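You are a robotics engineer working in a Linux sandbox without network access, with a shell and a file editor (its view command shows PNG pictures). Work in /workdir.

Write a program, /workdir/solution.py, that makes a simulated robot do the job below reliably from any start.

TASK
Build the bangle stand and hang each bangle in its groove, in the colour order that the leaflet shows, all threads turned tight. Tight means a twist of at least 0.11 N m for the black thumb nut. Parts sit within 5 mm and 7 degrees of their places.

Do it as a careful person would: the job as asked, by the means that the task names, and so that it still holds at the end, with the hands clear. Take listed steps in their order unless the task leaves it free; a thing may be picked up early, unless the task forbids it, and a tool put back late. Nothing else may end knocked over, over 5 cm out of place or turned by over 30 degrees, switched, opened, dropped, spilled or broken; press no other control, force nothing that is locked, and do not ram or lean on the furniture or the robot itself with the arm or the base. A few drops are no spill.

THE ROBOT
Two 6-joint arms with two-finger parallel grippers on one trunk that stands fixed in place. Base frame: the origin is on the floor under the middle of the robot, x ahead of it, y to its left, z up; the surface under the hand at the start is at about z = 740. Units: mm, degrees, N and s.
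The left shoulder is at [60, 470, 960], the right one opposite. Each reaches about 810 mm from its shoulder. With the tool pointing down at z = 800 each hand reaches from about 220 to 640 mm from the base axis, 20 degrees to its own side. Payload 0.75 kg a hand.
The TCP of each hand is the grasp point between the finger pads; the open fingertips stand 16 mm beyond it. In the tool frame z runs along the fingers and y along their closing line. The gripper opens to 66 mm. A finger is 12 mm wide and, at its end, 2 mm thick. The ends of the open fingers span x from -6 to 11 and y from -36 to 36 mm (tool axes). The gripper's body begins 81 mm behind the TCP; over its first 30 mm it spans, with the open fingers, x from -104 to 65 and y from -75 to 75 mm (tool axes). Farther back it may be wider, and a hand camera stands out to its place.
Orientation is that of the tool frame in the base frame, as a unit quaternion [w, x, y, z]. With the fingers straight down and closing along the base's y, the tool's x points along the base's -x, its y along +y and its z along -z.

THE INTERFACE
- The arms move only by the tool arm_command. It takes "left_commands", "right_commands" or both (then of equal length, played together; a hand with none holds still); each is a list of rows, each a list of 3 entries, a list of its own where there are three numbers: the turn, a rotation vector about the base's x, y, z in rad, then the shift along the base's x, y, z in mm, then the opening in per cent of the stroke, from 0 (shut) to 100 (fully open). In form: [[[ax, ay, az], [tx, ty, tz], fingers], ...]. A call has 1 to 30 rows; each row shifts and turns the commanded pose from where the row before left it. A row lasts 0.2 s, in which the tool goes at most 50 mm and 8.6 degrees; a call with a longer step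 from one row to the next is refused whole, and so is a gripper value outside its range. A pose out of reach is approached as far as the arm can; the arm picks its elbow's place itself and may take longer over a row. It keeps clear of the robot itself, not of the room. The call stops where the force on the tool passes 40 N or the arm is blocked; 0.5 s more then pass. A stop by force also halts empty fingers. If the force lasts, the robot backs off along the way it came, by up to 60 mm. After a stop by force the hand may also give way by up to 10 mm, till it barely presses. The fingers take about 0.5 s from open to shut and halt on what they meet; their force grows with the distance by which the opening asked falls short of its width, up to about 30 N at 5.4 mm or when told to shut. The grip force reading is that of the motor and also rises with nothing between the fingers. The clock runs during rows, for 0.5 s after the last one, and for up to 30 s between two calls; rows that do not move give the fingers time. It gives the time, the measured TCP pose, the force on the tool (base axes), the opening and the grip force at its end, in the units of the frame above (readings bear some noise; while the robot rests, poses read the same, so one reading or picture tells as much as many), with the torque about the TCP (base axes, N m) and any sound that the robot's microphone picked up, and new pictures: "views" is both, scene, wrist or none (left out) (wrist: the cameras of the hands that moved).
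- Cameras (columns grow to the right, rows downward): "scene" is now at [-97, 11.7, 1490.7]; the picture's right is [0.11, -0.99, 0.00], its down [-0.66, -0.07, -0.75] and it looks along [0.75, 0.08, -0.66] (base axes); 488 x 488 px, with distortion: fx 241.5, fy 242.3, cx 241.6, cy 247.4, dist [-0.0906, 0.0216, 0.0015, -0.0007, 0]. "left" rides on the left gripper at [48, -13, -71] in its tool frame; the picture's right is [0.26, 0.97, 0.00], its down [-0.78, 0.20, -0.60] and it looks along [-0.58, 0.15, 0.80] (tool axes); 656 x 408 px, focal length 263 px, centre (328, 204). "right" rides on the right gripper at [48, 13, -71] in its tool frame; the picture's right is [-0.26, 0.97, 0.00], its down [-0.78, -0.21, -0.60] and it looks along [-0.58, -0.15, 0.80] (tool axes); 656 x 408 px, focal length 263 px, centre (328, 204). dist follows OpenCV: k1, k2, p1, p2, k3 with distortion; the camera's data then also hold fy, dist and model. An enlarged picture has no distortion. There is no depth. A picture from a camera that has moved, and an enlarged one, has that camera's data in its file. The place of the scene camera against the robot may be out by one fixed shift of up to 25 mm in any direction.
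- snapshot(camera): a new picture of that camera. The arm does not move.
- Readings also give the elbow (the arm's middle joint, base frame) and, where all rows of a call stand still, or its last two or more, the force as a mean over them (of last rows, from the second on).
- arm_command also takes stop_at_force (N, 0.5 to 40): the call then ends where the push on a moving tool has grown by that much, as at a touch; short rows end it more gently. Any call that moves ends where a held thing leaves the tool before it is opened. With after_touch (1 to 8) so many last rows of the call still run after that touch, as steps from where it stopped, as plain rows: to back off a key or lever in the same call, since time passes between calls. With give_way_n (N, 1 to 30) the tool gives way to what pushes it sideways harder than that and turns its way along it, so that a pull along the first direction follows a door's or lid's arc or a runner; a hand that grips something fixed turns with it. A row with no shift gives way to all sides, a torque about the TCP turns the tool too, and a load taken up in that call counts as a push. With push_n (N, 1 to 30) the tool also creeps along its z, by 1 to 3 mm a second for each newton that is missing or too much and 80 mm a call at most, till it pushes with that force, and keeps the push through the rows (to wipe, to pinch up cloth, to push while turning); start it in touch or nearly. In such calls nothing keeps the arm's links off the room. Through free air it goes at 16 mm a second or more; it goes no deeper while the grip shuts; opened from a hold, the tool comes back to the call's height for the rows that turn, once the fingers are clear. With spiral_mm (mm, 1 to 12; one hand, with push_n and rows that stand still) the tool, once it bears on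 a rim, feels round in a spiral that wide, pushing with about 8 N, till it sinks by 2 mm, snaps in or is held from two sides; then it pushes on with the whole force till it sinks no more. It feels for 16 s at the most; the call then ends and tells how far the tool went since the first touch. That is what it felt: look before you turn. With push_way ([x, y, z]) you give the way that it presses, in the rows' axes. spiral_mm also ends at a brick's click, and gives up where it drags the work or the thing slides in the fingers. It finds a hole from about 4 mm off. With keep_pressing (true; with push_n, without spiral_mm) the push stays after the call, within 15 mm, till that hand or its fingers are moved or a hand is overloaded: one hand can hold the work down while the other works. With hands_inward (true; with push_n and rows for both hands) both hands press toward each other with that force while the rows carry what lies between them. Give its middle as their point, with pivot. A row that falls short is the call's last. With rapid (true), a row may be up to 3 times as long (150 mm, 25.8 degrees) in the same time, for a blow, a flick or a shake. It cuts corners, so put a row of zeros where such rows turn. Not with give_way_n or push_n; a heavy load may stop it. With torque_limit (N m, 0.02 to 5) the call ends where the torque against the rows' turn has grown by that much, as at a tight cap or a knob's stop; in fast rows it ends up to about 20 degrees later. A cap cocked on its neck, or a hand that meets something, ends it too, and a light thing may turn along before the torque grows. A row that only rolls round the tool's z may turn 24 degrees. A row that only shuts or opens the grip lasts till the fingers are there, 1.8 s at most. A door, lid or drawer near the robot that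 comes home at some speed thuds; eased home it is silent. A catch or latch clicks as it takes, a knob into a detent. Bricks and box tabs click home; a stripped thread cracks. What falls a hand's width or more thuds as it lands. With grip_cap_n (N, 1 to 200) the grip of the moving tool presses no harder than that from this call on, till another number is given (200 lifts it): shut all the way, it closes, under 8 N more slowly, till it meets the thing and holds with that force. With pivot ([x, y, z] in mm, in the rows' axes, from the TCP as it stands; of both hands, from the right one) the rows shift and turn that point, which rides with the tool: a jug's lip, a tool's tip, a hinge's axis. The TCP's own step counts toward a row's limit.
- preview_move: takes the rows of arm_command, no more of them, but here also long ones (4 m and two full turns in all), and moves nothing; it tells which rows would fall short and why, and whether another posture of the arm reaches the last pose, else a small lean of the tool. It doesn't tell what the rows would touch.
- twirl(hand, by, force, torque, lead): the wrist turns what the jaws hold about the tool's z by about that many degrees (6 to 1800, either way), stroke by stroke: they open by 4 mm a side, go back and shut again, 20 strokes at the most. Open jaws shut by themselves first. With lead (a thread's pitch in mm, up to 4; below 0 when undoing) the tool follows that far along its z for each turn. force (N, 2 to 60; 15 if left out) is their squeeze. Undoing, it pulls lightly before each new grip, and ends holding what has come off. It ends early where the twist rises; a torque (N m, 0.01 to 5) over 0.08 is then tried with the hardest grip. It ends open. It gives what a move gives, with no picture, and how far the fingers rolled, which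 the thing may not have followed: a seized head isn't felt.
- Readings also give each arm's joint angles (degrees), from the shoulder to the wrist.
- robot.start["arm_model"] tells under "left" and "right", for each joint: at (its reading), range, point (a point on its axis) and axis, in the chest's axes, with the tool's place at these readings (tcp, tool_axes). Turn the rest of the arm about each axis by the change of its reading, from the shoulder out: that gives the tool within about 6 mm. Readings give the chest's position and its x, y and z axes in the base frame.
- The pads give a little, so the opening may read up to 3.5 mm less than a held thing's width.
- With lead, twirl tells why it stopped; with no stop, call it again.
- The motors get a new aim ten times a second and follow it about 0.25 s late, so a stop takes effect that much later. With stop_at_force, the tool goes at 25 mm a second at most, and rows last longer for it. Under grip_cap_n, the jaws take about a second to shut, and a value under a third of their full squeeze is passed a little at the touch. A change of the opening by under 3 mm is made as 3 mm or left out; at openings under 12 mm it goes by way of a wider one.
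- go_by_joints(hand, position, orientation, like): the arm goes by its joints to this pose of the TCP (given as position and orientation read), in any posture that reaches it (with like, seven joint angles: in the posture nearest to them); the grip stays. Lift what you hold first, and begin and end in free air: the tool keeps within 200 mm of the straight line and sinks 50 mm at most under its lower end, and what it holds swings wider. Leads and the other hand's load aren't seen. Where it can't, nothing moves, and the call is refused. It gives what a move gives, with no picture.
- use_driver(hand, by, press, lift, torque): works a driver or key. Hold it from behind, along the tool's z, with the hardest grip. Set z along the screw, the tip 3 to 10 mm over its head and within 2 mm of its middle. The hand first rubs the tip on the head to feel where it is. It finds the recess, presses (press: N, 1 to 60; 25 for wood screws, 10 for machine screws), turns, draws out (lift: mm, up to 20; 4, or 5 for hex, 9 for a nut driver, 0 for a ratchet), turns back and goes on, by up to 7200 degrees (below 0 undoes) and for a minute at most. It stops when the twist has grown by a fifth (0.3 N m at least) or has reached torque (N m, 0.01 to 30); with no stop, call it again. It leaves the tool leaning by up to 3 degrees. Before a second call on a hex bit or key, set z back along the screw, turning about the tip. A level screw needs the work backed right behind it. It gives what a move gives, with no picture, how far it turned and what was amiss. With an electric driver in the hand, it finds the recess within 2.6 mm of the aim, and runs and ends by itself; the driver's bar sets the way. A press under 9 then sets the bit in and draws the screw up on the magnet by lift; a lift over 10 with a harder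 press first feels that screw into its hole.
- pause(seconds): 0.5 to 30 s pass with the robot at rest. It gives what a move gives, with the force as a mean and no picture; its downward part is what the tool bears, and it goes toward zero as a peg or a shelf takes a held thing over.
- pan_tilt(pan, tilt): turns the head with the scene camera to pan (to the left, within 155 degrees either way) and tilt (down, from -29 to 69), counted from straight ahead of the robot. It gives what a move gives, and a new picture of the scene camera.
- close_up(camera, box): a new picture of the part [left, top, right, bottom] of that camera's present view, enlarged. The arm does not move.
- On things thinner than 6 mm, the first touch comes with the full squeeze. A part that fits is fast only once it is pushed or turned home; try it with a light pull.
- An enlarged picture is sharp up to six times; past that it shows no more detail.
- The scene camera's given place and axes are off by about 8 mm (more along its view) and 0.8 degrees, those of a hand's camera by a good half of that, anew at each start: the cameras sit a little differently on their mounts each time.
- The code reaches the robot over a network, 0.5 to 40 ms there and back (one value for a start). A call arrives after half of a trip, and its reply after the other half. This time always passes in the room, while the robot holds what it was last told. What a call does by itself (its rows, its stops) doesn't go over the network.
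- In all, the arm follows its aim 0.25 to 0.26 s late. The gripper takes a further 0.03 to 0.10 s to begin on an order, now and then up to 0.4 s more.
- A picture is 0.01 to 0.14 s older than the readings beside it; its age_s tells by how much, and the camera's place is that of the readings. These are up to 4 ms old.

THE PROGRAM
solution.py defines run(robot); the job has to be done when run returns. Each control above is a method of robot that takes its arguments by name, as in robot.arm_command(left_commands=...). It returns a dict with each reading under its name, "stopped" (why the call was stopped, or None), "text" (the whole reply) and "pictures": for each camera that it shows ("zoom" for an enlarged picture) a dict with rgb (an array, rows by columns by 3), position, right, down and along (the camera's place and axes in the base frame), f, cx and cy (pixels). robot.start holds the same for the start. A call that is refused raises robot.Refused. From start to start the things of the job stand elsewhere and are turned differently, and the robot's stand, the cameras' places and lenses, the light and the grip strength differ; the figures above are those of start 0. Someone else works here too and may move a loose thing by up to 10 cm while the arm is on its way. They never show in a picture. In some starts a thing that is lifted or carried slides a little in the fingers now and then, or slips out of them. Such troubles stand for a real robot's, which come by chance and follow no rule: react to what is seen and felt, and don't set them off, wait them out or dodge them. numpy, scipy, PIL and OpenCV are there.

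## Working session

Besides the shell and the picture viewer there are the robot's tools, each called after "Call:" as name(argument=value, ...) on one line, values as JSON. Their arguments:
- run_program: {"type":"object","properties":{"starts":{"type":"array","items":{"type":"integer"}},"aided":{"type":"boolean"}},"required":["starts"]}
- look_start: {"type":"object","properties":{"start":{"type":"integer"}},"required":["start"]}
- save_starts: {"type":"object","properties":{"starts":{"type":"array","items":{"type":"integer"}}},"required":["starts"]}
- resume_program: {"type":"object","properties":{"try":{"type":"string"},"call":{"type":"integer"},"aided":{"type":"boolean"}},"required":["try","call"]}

Start 0 reads:
t: 0.0
left_position: [340.0, 96.3, 1039.3]
left_orientation: [-0.008, 0.002, 1.0, 0.009]
left_contact_force: [0.6, 0.3, -0.4]
left_moment: [0.0, -0.02, -0.01]
left_width: 66.0
left_gripper_force: 0.0
left_joint angles: [53.1, 23.2, 0.0, 61.7, 0.1, 96.5, 52.9]
left_elbow: [164.0, 331.9, 1212.1]
right_position: [394.2, -273.6, 1006.2]
right_orientation: [-0.009, -0.002, 1.0, -0.005]
right_contact_force: [0.1, 0.1, 0.0]
right_moment: [0.0, 0.03, -0.03]
right_width: 66.0
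right_gripper_force: 0.0
right_joint angles: [30.4, 6.9, 0.0, 91.7, 0.0, 82.6, 30.2]
right_elbow: [142.1, -422.0, 1251.1]
chest position: [0.0, -0.0, 959.8]
chest axes: [[1.0, 0.0, 0.0], [0.0, 1.0, 0.0], [0.0, 0.0, 1.0]]
head pan, tilt: [6.1, 41.5]
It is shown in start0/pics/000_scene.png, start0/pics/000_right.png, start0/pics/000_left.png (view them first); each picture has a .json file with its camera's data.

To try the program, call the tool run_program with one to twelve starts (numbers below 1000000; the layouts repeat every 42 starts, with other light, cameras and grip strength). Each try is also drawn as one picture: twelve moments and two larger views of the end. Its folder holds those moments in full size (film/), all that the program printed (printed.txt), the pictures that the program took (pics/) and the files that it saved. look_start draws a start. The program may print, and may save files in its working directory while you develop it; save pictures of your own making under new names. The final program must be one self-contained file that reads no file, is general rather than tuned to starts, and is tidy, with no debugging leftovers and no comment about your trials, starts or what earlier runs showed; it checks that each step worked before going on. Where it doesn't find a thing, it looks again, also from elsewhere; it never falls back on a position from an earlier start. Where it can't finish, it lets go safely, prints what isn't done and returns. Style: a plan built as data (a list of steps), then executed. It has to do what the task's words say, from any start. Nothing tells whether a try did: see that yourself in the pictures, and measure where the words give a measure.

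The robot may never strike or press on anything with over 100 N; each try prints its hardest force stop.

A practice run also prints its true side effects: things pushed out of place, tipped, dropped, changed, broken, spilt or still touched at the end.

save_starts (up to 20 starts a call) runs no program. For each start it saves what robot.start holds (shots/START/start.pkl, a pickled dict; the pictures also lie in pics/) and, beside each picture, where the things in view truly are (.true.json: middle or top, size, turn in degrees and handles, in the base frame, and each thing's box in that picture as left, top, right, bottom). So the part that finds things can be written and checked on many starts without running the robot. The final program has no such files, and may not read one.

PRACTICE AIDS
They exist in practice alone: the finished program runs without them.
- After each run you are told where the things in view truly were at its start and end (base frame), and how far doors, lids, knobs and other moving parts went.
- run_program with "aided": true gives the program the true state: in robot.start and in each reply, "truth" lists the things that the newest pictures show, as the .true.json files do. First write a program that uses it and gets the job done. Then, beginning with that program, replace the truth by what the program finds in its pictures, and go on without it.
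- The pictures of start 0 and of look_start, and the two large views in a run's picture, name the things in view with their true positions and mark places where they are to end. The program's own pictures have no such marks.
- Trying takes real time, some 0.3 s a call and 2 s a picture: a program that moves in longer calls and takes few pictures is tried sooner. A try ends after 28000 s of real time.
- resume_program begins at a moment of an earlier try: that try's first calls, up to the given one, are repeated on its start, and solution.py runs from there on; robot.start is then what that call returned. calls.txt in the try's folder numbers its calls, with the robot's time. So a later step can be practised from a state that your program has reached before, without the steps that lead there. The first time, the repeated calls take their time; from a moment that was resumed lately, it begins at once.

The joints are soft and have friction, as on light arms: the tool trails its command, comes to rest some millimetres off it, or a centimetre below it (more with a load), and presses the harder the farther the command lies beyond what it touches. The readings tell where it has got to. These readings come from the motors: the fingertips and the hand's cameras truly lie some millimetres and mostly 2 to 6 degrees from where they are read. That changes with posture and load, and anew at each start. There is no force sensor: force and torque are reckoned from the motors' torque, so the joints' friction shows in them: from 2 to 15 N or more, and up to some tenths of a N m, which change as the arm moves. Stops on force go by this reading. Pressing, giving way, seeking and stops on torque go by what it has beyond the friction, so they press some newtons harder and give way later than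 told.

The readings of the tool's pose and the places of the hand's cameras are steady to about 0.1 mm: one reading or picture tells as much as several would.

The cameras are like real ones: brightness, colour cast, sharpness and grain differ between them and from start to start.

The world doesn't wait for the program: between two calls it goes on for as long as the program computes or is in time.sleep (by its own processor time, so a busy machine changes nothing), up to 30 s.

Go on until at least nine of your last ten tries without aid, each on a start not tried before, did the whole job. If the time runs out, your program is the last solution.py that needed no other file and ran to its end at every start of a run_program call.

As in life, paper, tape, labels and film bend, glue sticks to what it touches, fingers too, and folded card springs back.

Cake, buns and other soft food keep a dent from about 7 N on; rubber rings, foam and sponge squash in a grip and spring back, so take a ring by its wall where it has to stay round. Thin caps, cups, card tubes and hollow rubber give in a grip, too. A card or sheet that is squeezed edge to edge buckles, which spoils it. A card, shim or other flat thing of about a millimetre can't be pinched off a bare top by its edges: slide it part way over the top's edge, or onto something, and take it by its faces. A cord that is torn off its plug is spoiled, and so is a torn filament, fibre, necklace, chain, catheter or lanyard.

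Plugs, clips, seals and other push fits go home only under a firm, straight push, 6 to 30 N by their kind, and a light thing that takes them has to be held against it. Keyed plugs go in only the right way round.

```bash
cd /workdir; ls -laR . | head -50; cat start0/pics/*.json
```

```text
.:
total 16
drwxr-xr-x  4 agent agent 4096 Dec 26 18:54 .
drwxr-xr-x 22 root  root  4096 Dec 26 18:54 ..
drwxr-xr-x  2 agent agent 4096 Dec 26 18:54 pics
drwxr-xr-x  3 agent agent 4096 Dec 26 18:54 start0

./pics:
total 8
drwxr-xr-x 2 agent agent 4096 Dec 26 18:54 .
drwxr-xr-x 4 agent agent 4096 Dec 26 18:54 ..

./start0:
total 12
drwxr-xr-x 3 agent agent 4096 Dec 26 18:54 .
drwxr-xr-x 4 agent agent 4096 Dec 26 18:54 ..
drwxr-xr-x 2 agent agent 4096 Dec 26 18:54 pics

./start0/pics:
total 1016
drwxr-xr-x 2 agent agent   4096 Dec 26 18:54 .
drwxr-xr-x 3 agent agent   4096 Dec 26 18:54 ..
-rw-r--r-- 1 agent agent    194 Jan  1  1970 000_left.json
-rw-r--r-- 1 agent agent 389479 Jan  1  1970 000_left.png
-rw-r--r-- 1 agent agent    199 Jan  1  1970 000_right.json
-rw-r--r-- 1 agent agent 317703 Jan  1  1970 000_right.png
-rw-r--r-- 1 agent agent    274 Jan  1  1970 000_scene.json
-rw-r--r-- 1 agent agent 305092 Jan  1  1970 000_scene.png
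{"position": [294.3, 82.5, 1110.4], "right": [-0.252, 0.9674, 0.0221], "down": [0.7858, 0.1912, 0.5882], "along": [0.5649, 0.1655, -0.8083], "f": 263.0, "cx": 328.0, "cy": 204.0, "age_s": 0.043}{"position": [347.9, -261.7, 1077.4], "right": [0.2532, 0.9673, -0.0142], "down": [0.7868, -0.1975, 0.5848], "along": [0.5628, -0.1592, -0.8111], "f": 263.0, "cx": 328.0, "cy": 204.0, "age_s": 0.026}{"position": [-97.0, 11.7, 1490.7], "right": [0.1055, -0.9944, 0.0], "down": [-0.6584, -0.0698, -0.7494], "along": [0.7453, 0.0791, -0.6621], "f": 241.5, "cx": 241.6, "cy": 247.4, "fy": 242.3, "dist": [-0.0906, 0.0216, 0.0015, -0.0007, 0], "model": "radial", "age_s": 0.042}
```

View /workdir/start0/pics/000_scene.png

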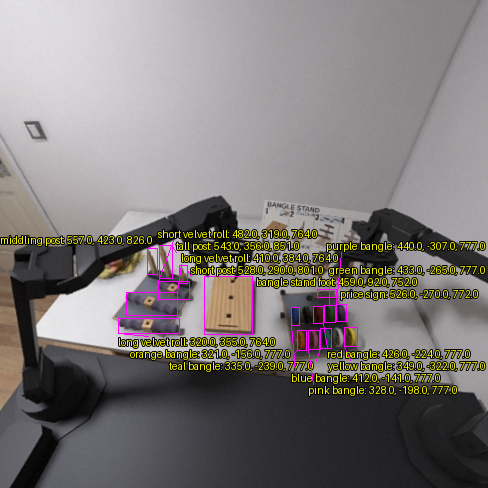

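View /workdir/start0/pics/000_right.png

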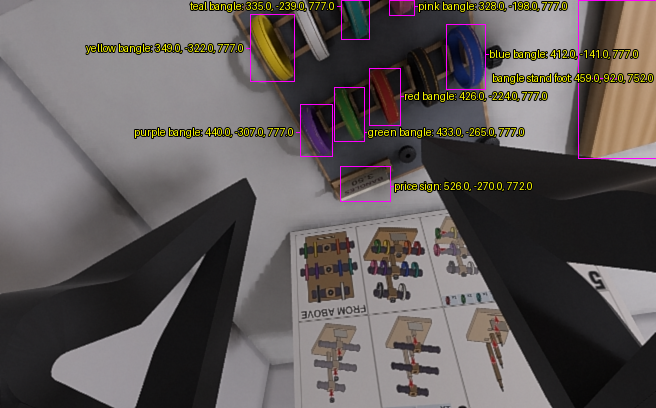

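View /workdir/start0/pics/000_left.png

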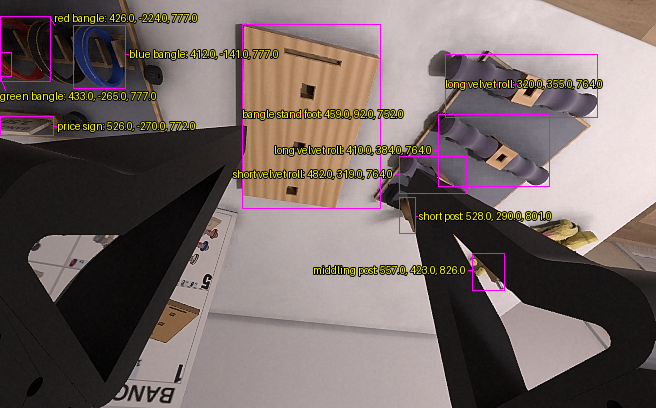

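Call:
save_starts(starts=[0,1,2,3,4,5,6,7,8,9,10,11,12,13,14,15,16,17,18,19])

```text
shots/0: start.pkl, pics/000_scene.true.json, pics/000_right.true.json, pics/000_left.true.json
shots/1: start.pkl, pics/000_scene.true.json, pics/000_right.true.json, pics/000_left.true.json
shots/2: start.pkl, pics/000_scene.true.json, pics/000_right.true.json, pics/000_left.true.json
shots/3: start.pkl, pics/000_scene.true.json, pics/000_right.true.json, pics/000_left.true.json
shots/4: start.pkl, pics/000_scene.true.json, pics/000_right.true.json, pics/000_left.true.json
shots/5: start.pkl, pics/000_scene.true.json, pics/000_right.true.json, pics/000_left.true.json
shots/6: start.pkl, pics/000_scene.true.json, pics/000_right.true.json, pics/000_left.true.json
shots/7: start.pkl, pics/000_scene.true.json, pics/000_right.true.json, pics/000_left.true.json
shots/8: start.pkl, pics/000_scene.true.json, pics/000_right.true.json, pics/000_left.true.json
shots/9: start.pkl, pics/000_scene.true.json, pics/000_right.true.json, pics/000_left.true.json
shots/10: start.pkl, pics/000_scene.true.json, pics/000_right.true.json, pics/000_left.true.json
shots/11: start.pkl, pics/000_scene.true.json, pics/000_right.true.json, pics/000_left.true.json
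shots/12: start.pkl, pics/000_scene.true.json, pics/000_right.true.json, pics/000_left.true.json
shots/13: start.pkl, pics/000_scene.true.json, pics/000_right.true.json, pics/000_left.true.json
shots/14: start.pkl, pics/000_scene.true.json, pics/000_right.true.json, pics/000_left.true.json
shots/15: start.pkl, pics/000_scene.true.json, pics/000_right.true.json, pics/000_left.true.json
shots/16: start.pkl, pics/000_scene.true.json, pics/000_right.true.json, pics/000_left.true.json
shots/17: start.pkl, pics/000_scene.true.json, pics/000_right.true.json, pics/000_left.true.json
shots/18: start.pkl, pics/000_scene.true.json, pics/000_right.true.json, pics/000_left.true.json
shots/19: start.pkl, pics/000_scene.true.json, pics/000_right.true.json, pics/000_left.true.json
```

```bash
cd /workdir; nproc; free -g; python3 -c "import sys,numpy,scipy,cv2,PIL; print(sys.version,numpy.__version__,scipy.__version__,cv2.__version__,PIL.__version__)"; pip list 2>/dev/null
```

```text
2
               total        used        free      shared  buff/cache   available
Mem:               3           0           3           0           0           3
Swap:              0           0           0
3.13.15 (main, Aug  5 2026, 12:25:43) [GCC 15.3.0] 2.3.5 1.16.1 4.12.0 12.3.0
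```

```bash
cd /workdir; ls -R shots/0; cat shots/0/pics/000_scene.true.json; echo; python3 -c "
import pickle
d=pickle.load(open('shots/0/start.pkl','rb'))
for k,v in d.items():
    if k=='pictures':
        for c,p in v.items(): print(c,{a:(b if a!='rgb' else b.shape) for a,b in p.items()})
    else: print(k,':',v)
"
```

```text
shots/0:
pics
start.pkl

shots/0/pics:
000_left.json
000_left.png
000_left.true.json
000_right.json
000_right.png
000_right.true.json
000_scene.json
000_scene.png
000_scene.true.json
{"time_s": 0.0, "things": [{"name": "bangle stand foot", "centre": [459.0, 92.0, 752.0], "size": [160.0, 240.0, 24.0], "yaw": -87.0, "tilt": 0, "foot_top_z": [740.0, 764.0], "box": [204, 276, 252, 334]}, {"name": "price sign", "centre": [526.0, -270.0, 772.0], "size": [66.0, 4.0, 44.0], "yaw": -80.0, "tilt": 0, "foot_top_z": [750.0, 794.0], "box": [317, 289, 336, 297]}, {"name": "short post", "centre": [528.0, 290.0, 801.0], "size": [16.0, 16.0, 102.0], "yaw": -102.0, "tilt": 0, "foot_top_z": [750.0, 852.0], "box": [179, 265, 187, 283]}, {"name": "long velvet roll", "centre": [320.0, 355.0, 764.0], "size": [210.0, 32.0, 32.0], "yaw": 91.0, "tilt": 0, "foot_top_z": [748.0, 780.0], "box": [118, 318, 179, 333]}, {"name": "red bangle", "centre": [426.0, -224.0, 777.0], "size": [12.0, 59.0, 59.0], "yaw": -80.0, "tilt": 3, "foot_top_z": [747.0, 808.0], "box": [313, 306, 323, 323]}, {"name": "orange bangle", "centre": [321.0, -156.0, 777.0], "size": [12.0, 59.0, 59.0], "yaw": -80.0, "tilt": 3, "foot_top_z": [747.0, 808.0], "box": [297, 330, 306, 350]}, {"name": "yellow bangle", "centre": [349.0, -322.0, 777.0], "size": [12.0, 59.0, 59.0], "yaw": -80.0, "tilt": 3, "foot_top_z": [747.0, 808.0], "box": [344, 327, 357, 346]}, {"name": "green bangle", "centre": [433.0, -265.0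, 777.0], "size": [12.0, 59.0, 59.0], "yaw": -80.0, "tilt": 3, "foot_top_z": [747.0, 808.0], "box": [324, 305, 335, 322]}, {"name": "middling post", "centre": [557.0, 423.0, 826.0], "size": [16.0, 16.0, 152.0], "yaw": -102.0, "tilt": 0, "foot_top_z": [750.0, 902.0], "box": [147, 248, 157, 274]}, {"name": "long velvet roll", "centre": [410.0, 384.0, 764.0], "size": [210.0, 32.0, 32.0], "yaw": -102.0, "tilt": 0, "foot_top_z": [748.0, 780.0], "box": [126, 292, 177, 315]}, {"name": "teal bangle", "centre": [335.0, -239.0, 777.0], "size": [12.0, 59.0, 59.0], "yaw": -80.0, "tilt": 3, "foot_top_z": [747.0, 808.0], "box": [320, 328, 331, 348]}, {"name": "blue bangle", "centre": [412.0, -141.0, 777.0], "size": [12.0, 59.0, 59.0], "yaw": -80.0, "tilt": 3, "foot_top_z": [747.0, 808.0], "box": [291, 307, 299, 325]}, {"name": "purple bangle", "centre": [440.0, -307.0, 777.0], "size": [12.0, 59.0, 59.0], "yaw": -80.0, "tilt": 3, "foot_top_z": [747.0, 808.0], "box": [336, 304, 346, 321]}, {"name": "pink bangle", "centre": [328.0, -198.0, 777.0], "size": [12.0, 59.0, 59.0], "yaw": -80.0, "tilt": 3, "foot_top_z": [747.0, 808.0], "box": [308, 330, 319, 349]}, {"name": "tall post", "centre": [543.0, 356.0, 851.0], "size": [16.0, 16.0, 202.0], "yaw": -102.0, "tilt": 0, "foot_top_z": [750.0, 952.0], "box": [159, 245, 172, 278]}, {"name": "short velvet roll", "centre": [482.0, 319.0, 764.0], "size": [134.0, 32.0, 32.0], "yaw": -108.0, "tilt": 0, "foot_top_z": [748.0, 780.0], "box": [158, 281, 189, 299]}]}
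stopped : None
text : t: 0.0
left_position: [340.0, 96.3, 1039.3]
left_orientation: [-0.008, 0.002, 1.0, 0.009]
left_contact_force: [0.6, 0.3, -0.4]
left_moment: [0.0, -0.02, -0.01]
left_width: 66.0
left_gripper_force: 0.0
left_joint angles: [53.1, 23.2, 0.0, 61.7, 0.1, 96.5, 52.9]
left_elbow: [164.0, 331.9, 1212.1]
right_position: [394.2, -273.6, 1006.2]
right_orientation: [-0.009, -0.002, 1.0, -0.005]
right_contact_force: [0.1, 0.1, 0.0]
right_moment: [0.0, 0.03, -0.03]
right_width: 66.0
right_gripper_force: 0.0
right_joint angles: [30.4, 6.9, 0.0, 91.7, 0.0, 82.6, 30.2]
right_elbow: [142.1, -422.0, 1251.1]
chest position: [0.0, -0.0, 959.8]
chest axes: [[1.0, 0.0, 0.0], [0.0, 1.0, 0.0], [0.0, 0.0, 1.0]]
head pan, tilt: [6.1, 41.5]
t : 0.0
left_position : [340.0, 96.3, 1039.3]
left_orientation : [-0.008, 0.002, 1.0, 0.009]
left_contact_force : [0.6, 0.3, -0.4]
left_moment : [0.0, -0.02, -0.01]
left_width : 66.0
left_gripper_force : 0.0
left_joint angles : [53.1, 23.2, 0.0, 61.7, 0.1, 96.5, 52.9]
left_elbow : [164.0, 331.9, 1212.1]
right_position : [394.2, -273.6, 1006.2]
right_orientation : [-0.009, -0.002, 1.0, -0.005]
right_contact_force : [0.1, 0.1, 0.0]
right_moment : [0.0, 0.03, -0.03]
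right_width : 66.0
right_gripper_force : 0.0
right_joint angles : [30.4, 6.9, 0.0, 91.7, 0.0, 82.6, 30.2]
right_elbow : [142.1, -422.0, 1251.1]
chest position : [0.0, -0.0, 959.8]
chest axes : [[1.0, 0.0, 0.0], [0.0, 1.0, 0.0], [0.0, 0.0, 1.0]]
head pan, tilt : [6.1, 41.5]
scene {'position': array([ -97. ,   11.7, 1490.7]), 'right': array([ 0.1055, -0.9944,  0.    ]), 'down': array([-0.6584, -0.0698, -0.7494]), 'along': array([ 0.7453,  0.0791, -0.6621]), 'f': 241.5, 'cx': 241.6, 'cy': 247.4, 'fy': 242.3, 'dist': array([-0.0906,  0.0216,  0.0015, -0.0007,  0.    ]), 'model': 'radial', 'age_s': 0.042, 'rgb': (488, 488, 3)}
right {'position': array([ 347.9, -261.7, 1077.4]), 'right': array([ 0.2532,  0.9673, -0.0142]), 'down': array([ 0.7868, -0.1975,  0.5848]), 'along': array([ 0.5628, -0.1592, -0.8111]), 'f': 263.0, 'cx': 328.0, 'cy': 204.0, 'age_s': 0.026, 'rgb': (408, 656, 3)}
left {'position': array([ 294.3,   82.5, 1110.4]), 'right': array([-0.252 ,  0.9674,  0.0221]), 'down': array([0.7858, 0.1912, 0.5882]), 'along': array([ 0.5649,  0.1655, -0.8083]), 'f': 263.0, 'cx': 328.0, 'cy': 204.0, 'age_s': 0.043, 'rgb': (408, 656, 3)}
arm_model : {'left': {'at': [53.11, 23.22, 0.0, 61.68, 0.1, 96.48, 52.86], 'range': [[-175.0, 175.0], [-104.0, 70.0], [0.0, 0.0], [2.0, 178.0], [-175.0, 175.0], [-105.0, 126.0], [-175.0, 175.0]], 'point': [[60.0, 470.0, -48.0], [60.0, 470.0, 0.0], [60.0, 470.0, 0.0], [163.8, 331.6, 252.2], [283.4, 172.3, 270.0], [343.2, 92.6, 278.9], [341.6, 94.6, 174.2]], 'axis': [[0.0, 0.0, -1.0], [0.7998, 0.6003, 0.0], [0.0, 0.0, 0.0], [0.7998, 0.6003, 0.0], [-0.5979, 0.7966, -0.0889], [0.7999, 0.6001, -0.0017], [0.0158, -0.0183, 0.9997]], 'slides': [False, False, False, False, False, False, False], 'tcp': [340.1, 96.3, 79.2], 'tool_axes': [[-0.9999, 0.0036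, 0.0151], [0.0038, 0.9998, 0.0182], [-0.015, 0.0183, -0.9997]]}, 'right': {'at': [30.43, 6.88, 0.0, 91.73, 0.01, 82.6, 30.23], 'range': [[-175.0, 175.0], [-104.0, 70.0], [0.0, 0.0], [2.0, 178.0], [-175.0, 175.0], [-105.0, 126.0], [-175.0, 175.0]], 'point': [[60.0, -470.0, -48.1], [60.0, -470.0, 0.0], [60.0, -470.0, 0.0], [142.0, -421.8, 290.7], [312.5, -321.7, 260.7], [397.7, -271.6, 245.8], [395.8, -272.7, 141.1]], 'axis': [[0.0, 0.0, 1.0], [-0.5065, 0.8622, 0.0], [0.0, 0.0, 0.0], [-0.5065, 0.8622, 0.0], [0.8525, 0.5008, -0.1498], [-0.5065, 0.8622, 0.0001], [-0.0183, -0.0106, -0.9998]], 'slides': [False, False, False, False, False, False, False], 'tcp': [394.2, -273.7, 46.1], 'tool_axes': [[-0.9998, -0.0026, 0.0175], [-0.0028, 0.9999, -0.0105], [-0.0175, -0.0106, -0.9998]]}}
```

Call:
save_starts(starts=[20,21,22,23,24,25,26,27,28,29,30,31,32,33,34,35,36,37,38,39])

```text
shots/20: start.pkl, pics/000_scene.true.json, pics/000_right.true.json, pics/000_left.true.json
shots/21: start.pkl, pics/000_scene.true.json, pics/000_right.true.json, pics/000_left.true.json
shots/22: start.pkl, pics/000_scene.true.json, pics/000_right.true.json, pics/000_left.true.json
shots/23: start.pkl, pics/000_scene.true.json, pics/000_right.true.json, pics/000_left.true.json
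shots/24: start.pkl, pics/000_scene.true.json, pics/000_right.true.json, pics/000_left.true.json
shots/25: start.pkl, pics/000_scene.true.json, pics/000_right.true.json, pics/000_left.true.json
shots/26: start.pkl, pics/000_scene.true.json, pics/000_right.true.json, pics/000_left.true.json
shots/27: start.pkl, pics/000_scene.true.json, pics/000_right.true.json, pics/000_left.true.json
shots/28: start.pkl, pics/000_scene.true.json, pics/000_right.true.json, pics/000_left.true.json
shots/29: start.pkl, pics/000_scene.true.json, pics/000_right.true.json, pics/000_left.true.json
shots/30: start.pkl, pics/000_scene.true.json, pics/000_right.true.json, pics/000_left.true.json
shots/31: start.pkl, pics/000_scene.true.json, pics/000_right.true.json, pics/000_left.true.json
shots/32: start.pkl, pics/000_scene.true.json, pics/000_right.true.json, pics/000_left.true.json
shots/33: start.pkl, pics/000_scene.true.json, pics/000_right.true.json, pics/000_left.true.json
shots/34: start.pkl, pics/000_scene.true.json, pics/000_right.true.json, pics/000_left.true.json
shots/35: start.pkl, pics/000_scene.true.json, pics/000_right.true.json, pics/000_left.true.json
shots/36: start.pkl, pics/000_scene.true.json, pics/000_right.true.json, pics/000_left.true.json
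shots/37: start.pkl, pics/000_scene.true.json, pics/000_right.true.json, pics/000_left.true.json
shots/38: start.pkl, pics/000_scene.true.json, pics/000_right.true.json, pics/000_left.true.json
shots/39: start.pkl, pics/000_scene.true.json, pics/000_right.true.json, pics/000_left.true.json
```

Call:
save_starts(starts=[40,41,42,43,44,45])

```text
shots/40: start.pkl, pics/000_scene.true.json, pics/000_right.true.json, pics/000_left.true.json
shots/41: start.pkl, pics/000_scene.true.json, pics/000_right.true.json, pics/000_left.true.json
shots/42: start.pkl, pics/000_scene.true.json, pics/000_right.true.json, pics/000_left.true.json
shots/43: start.pkl, pics/000_scene.true.json, pics/000_right.true.json, pics/000_left.true.json
shots/44: start.pkl, pics/000_scene.true.json, pics/000_right.true.json, pics/000_left.true.json
shots/45: start.pkl, pics/000_scene.true.json, pics/000_right.true.json, pics/000_left.true.json
```

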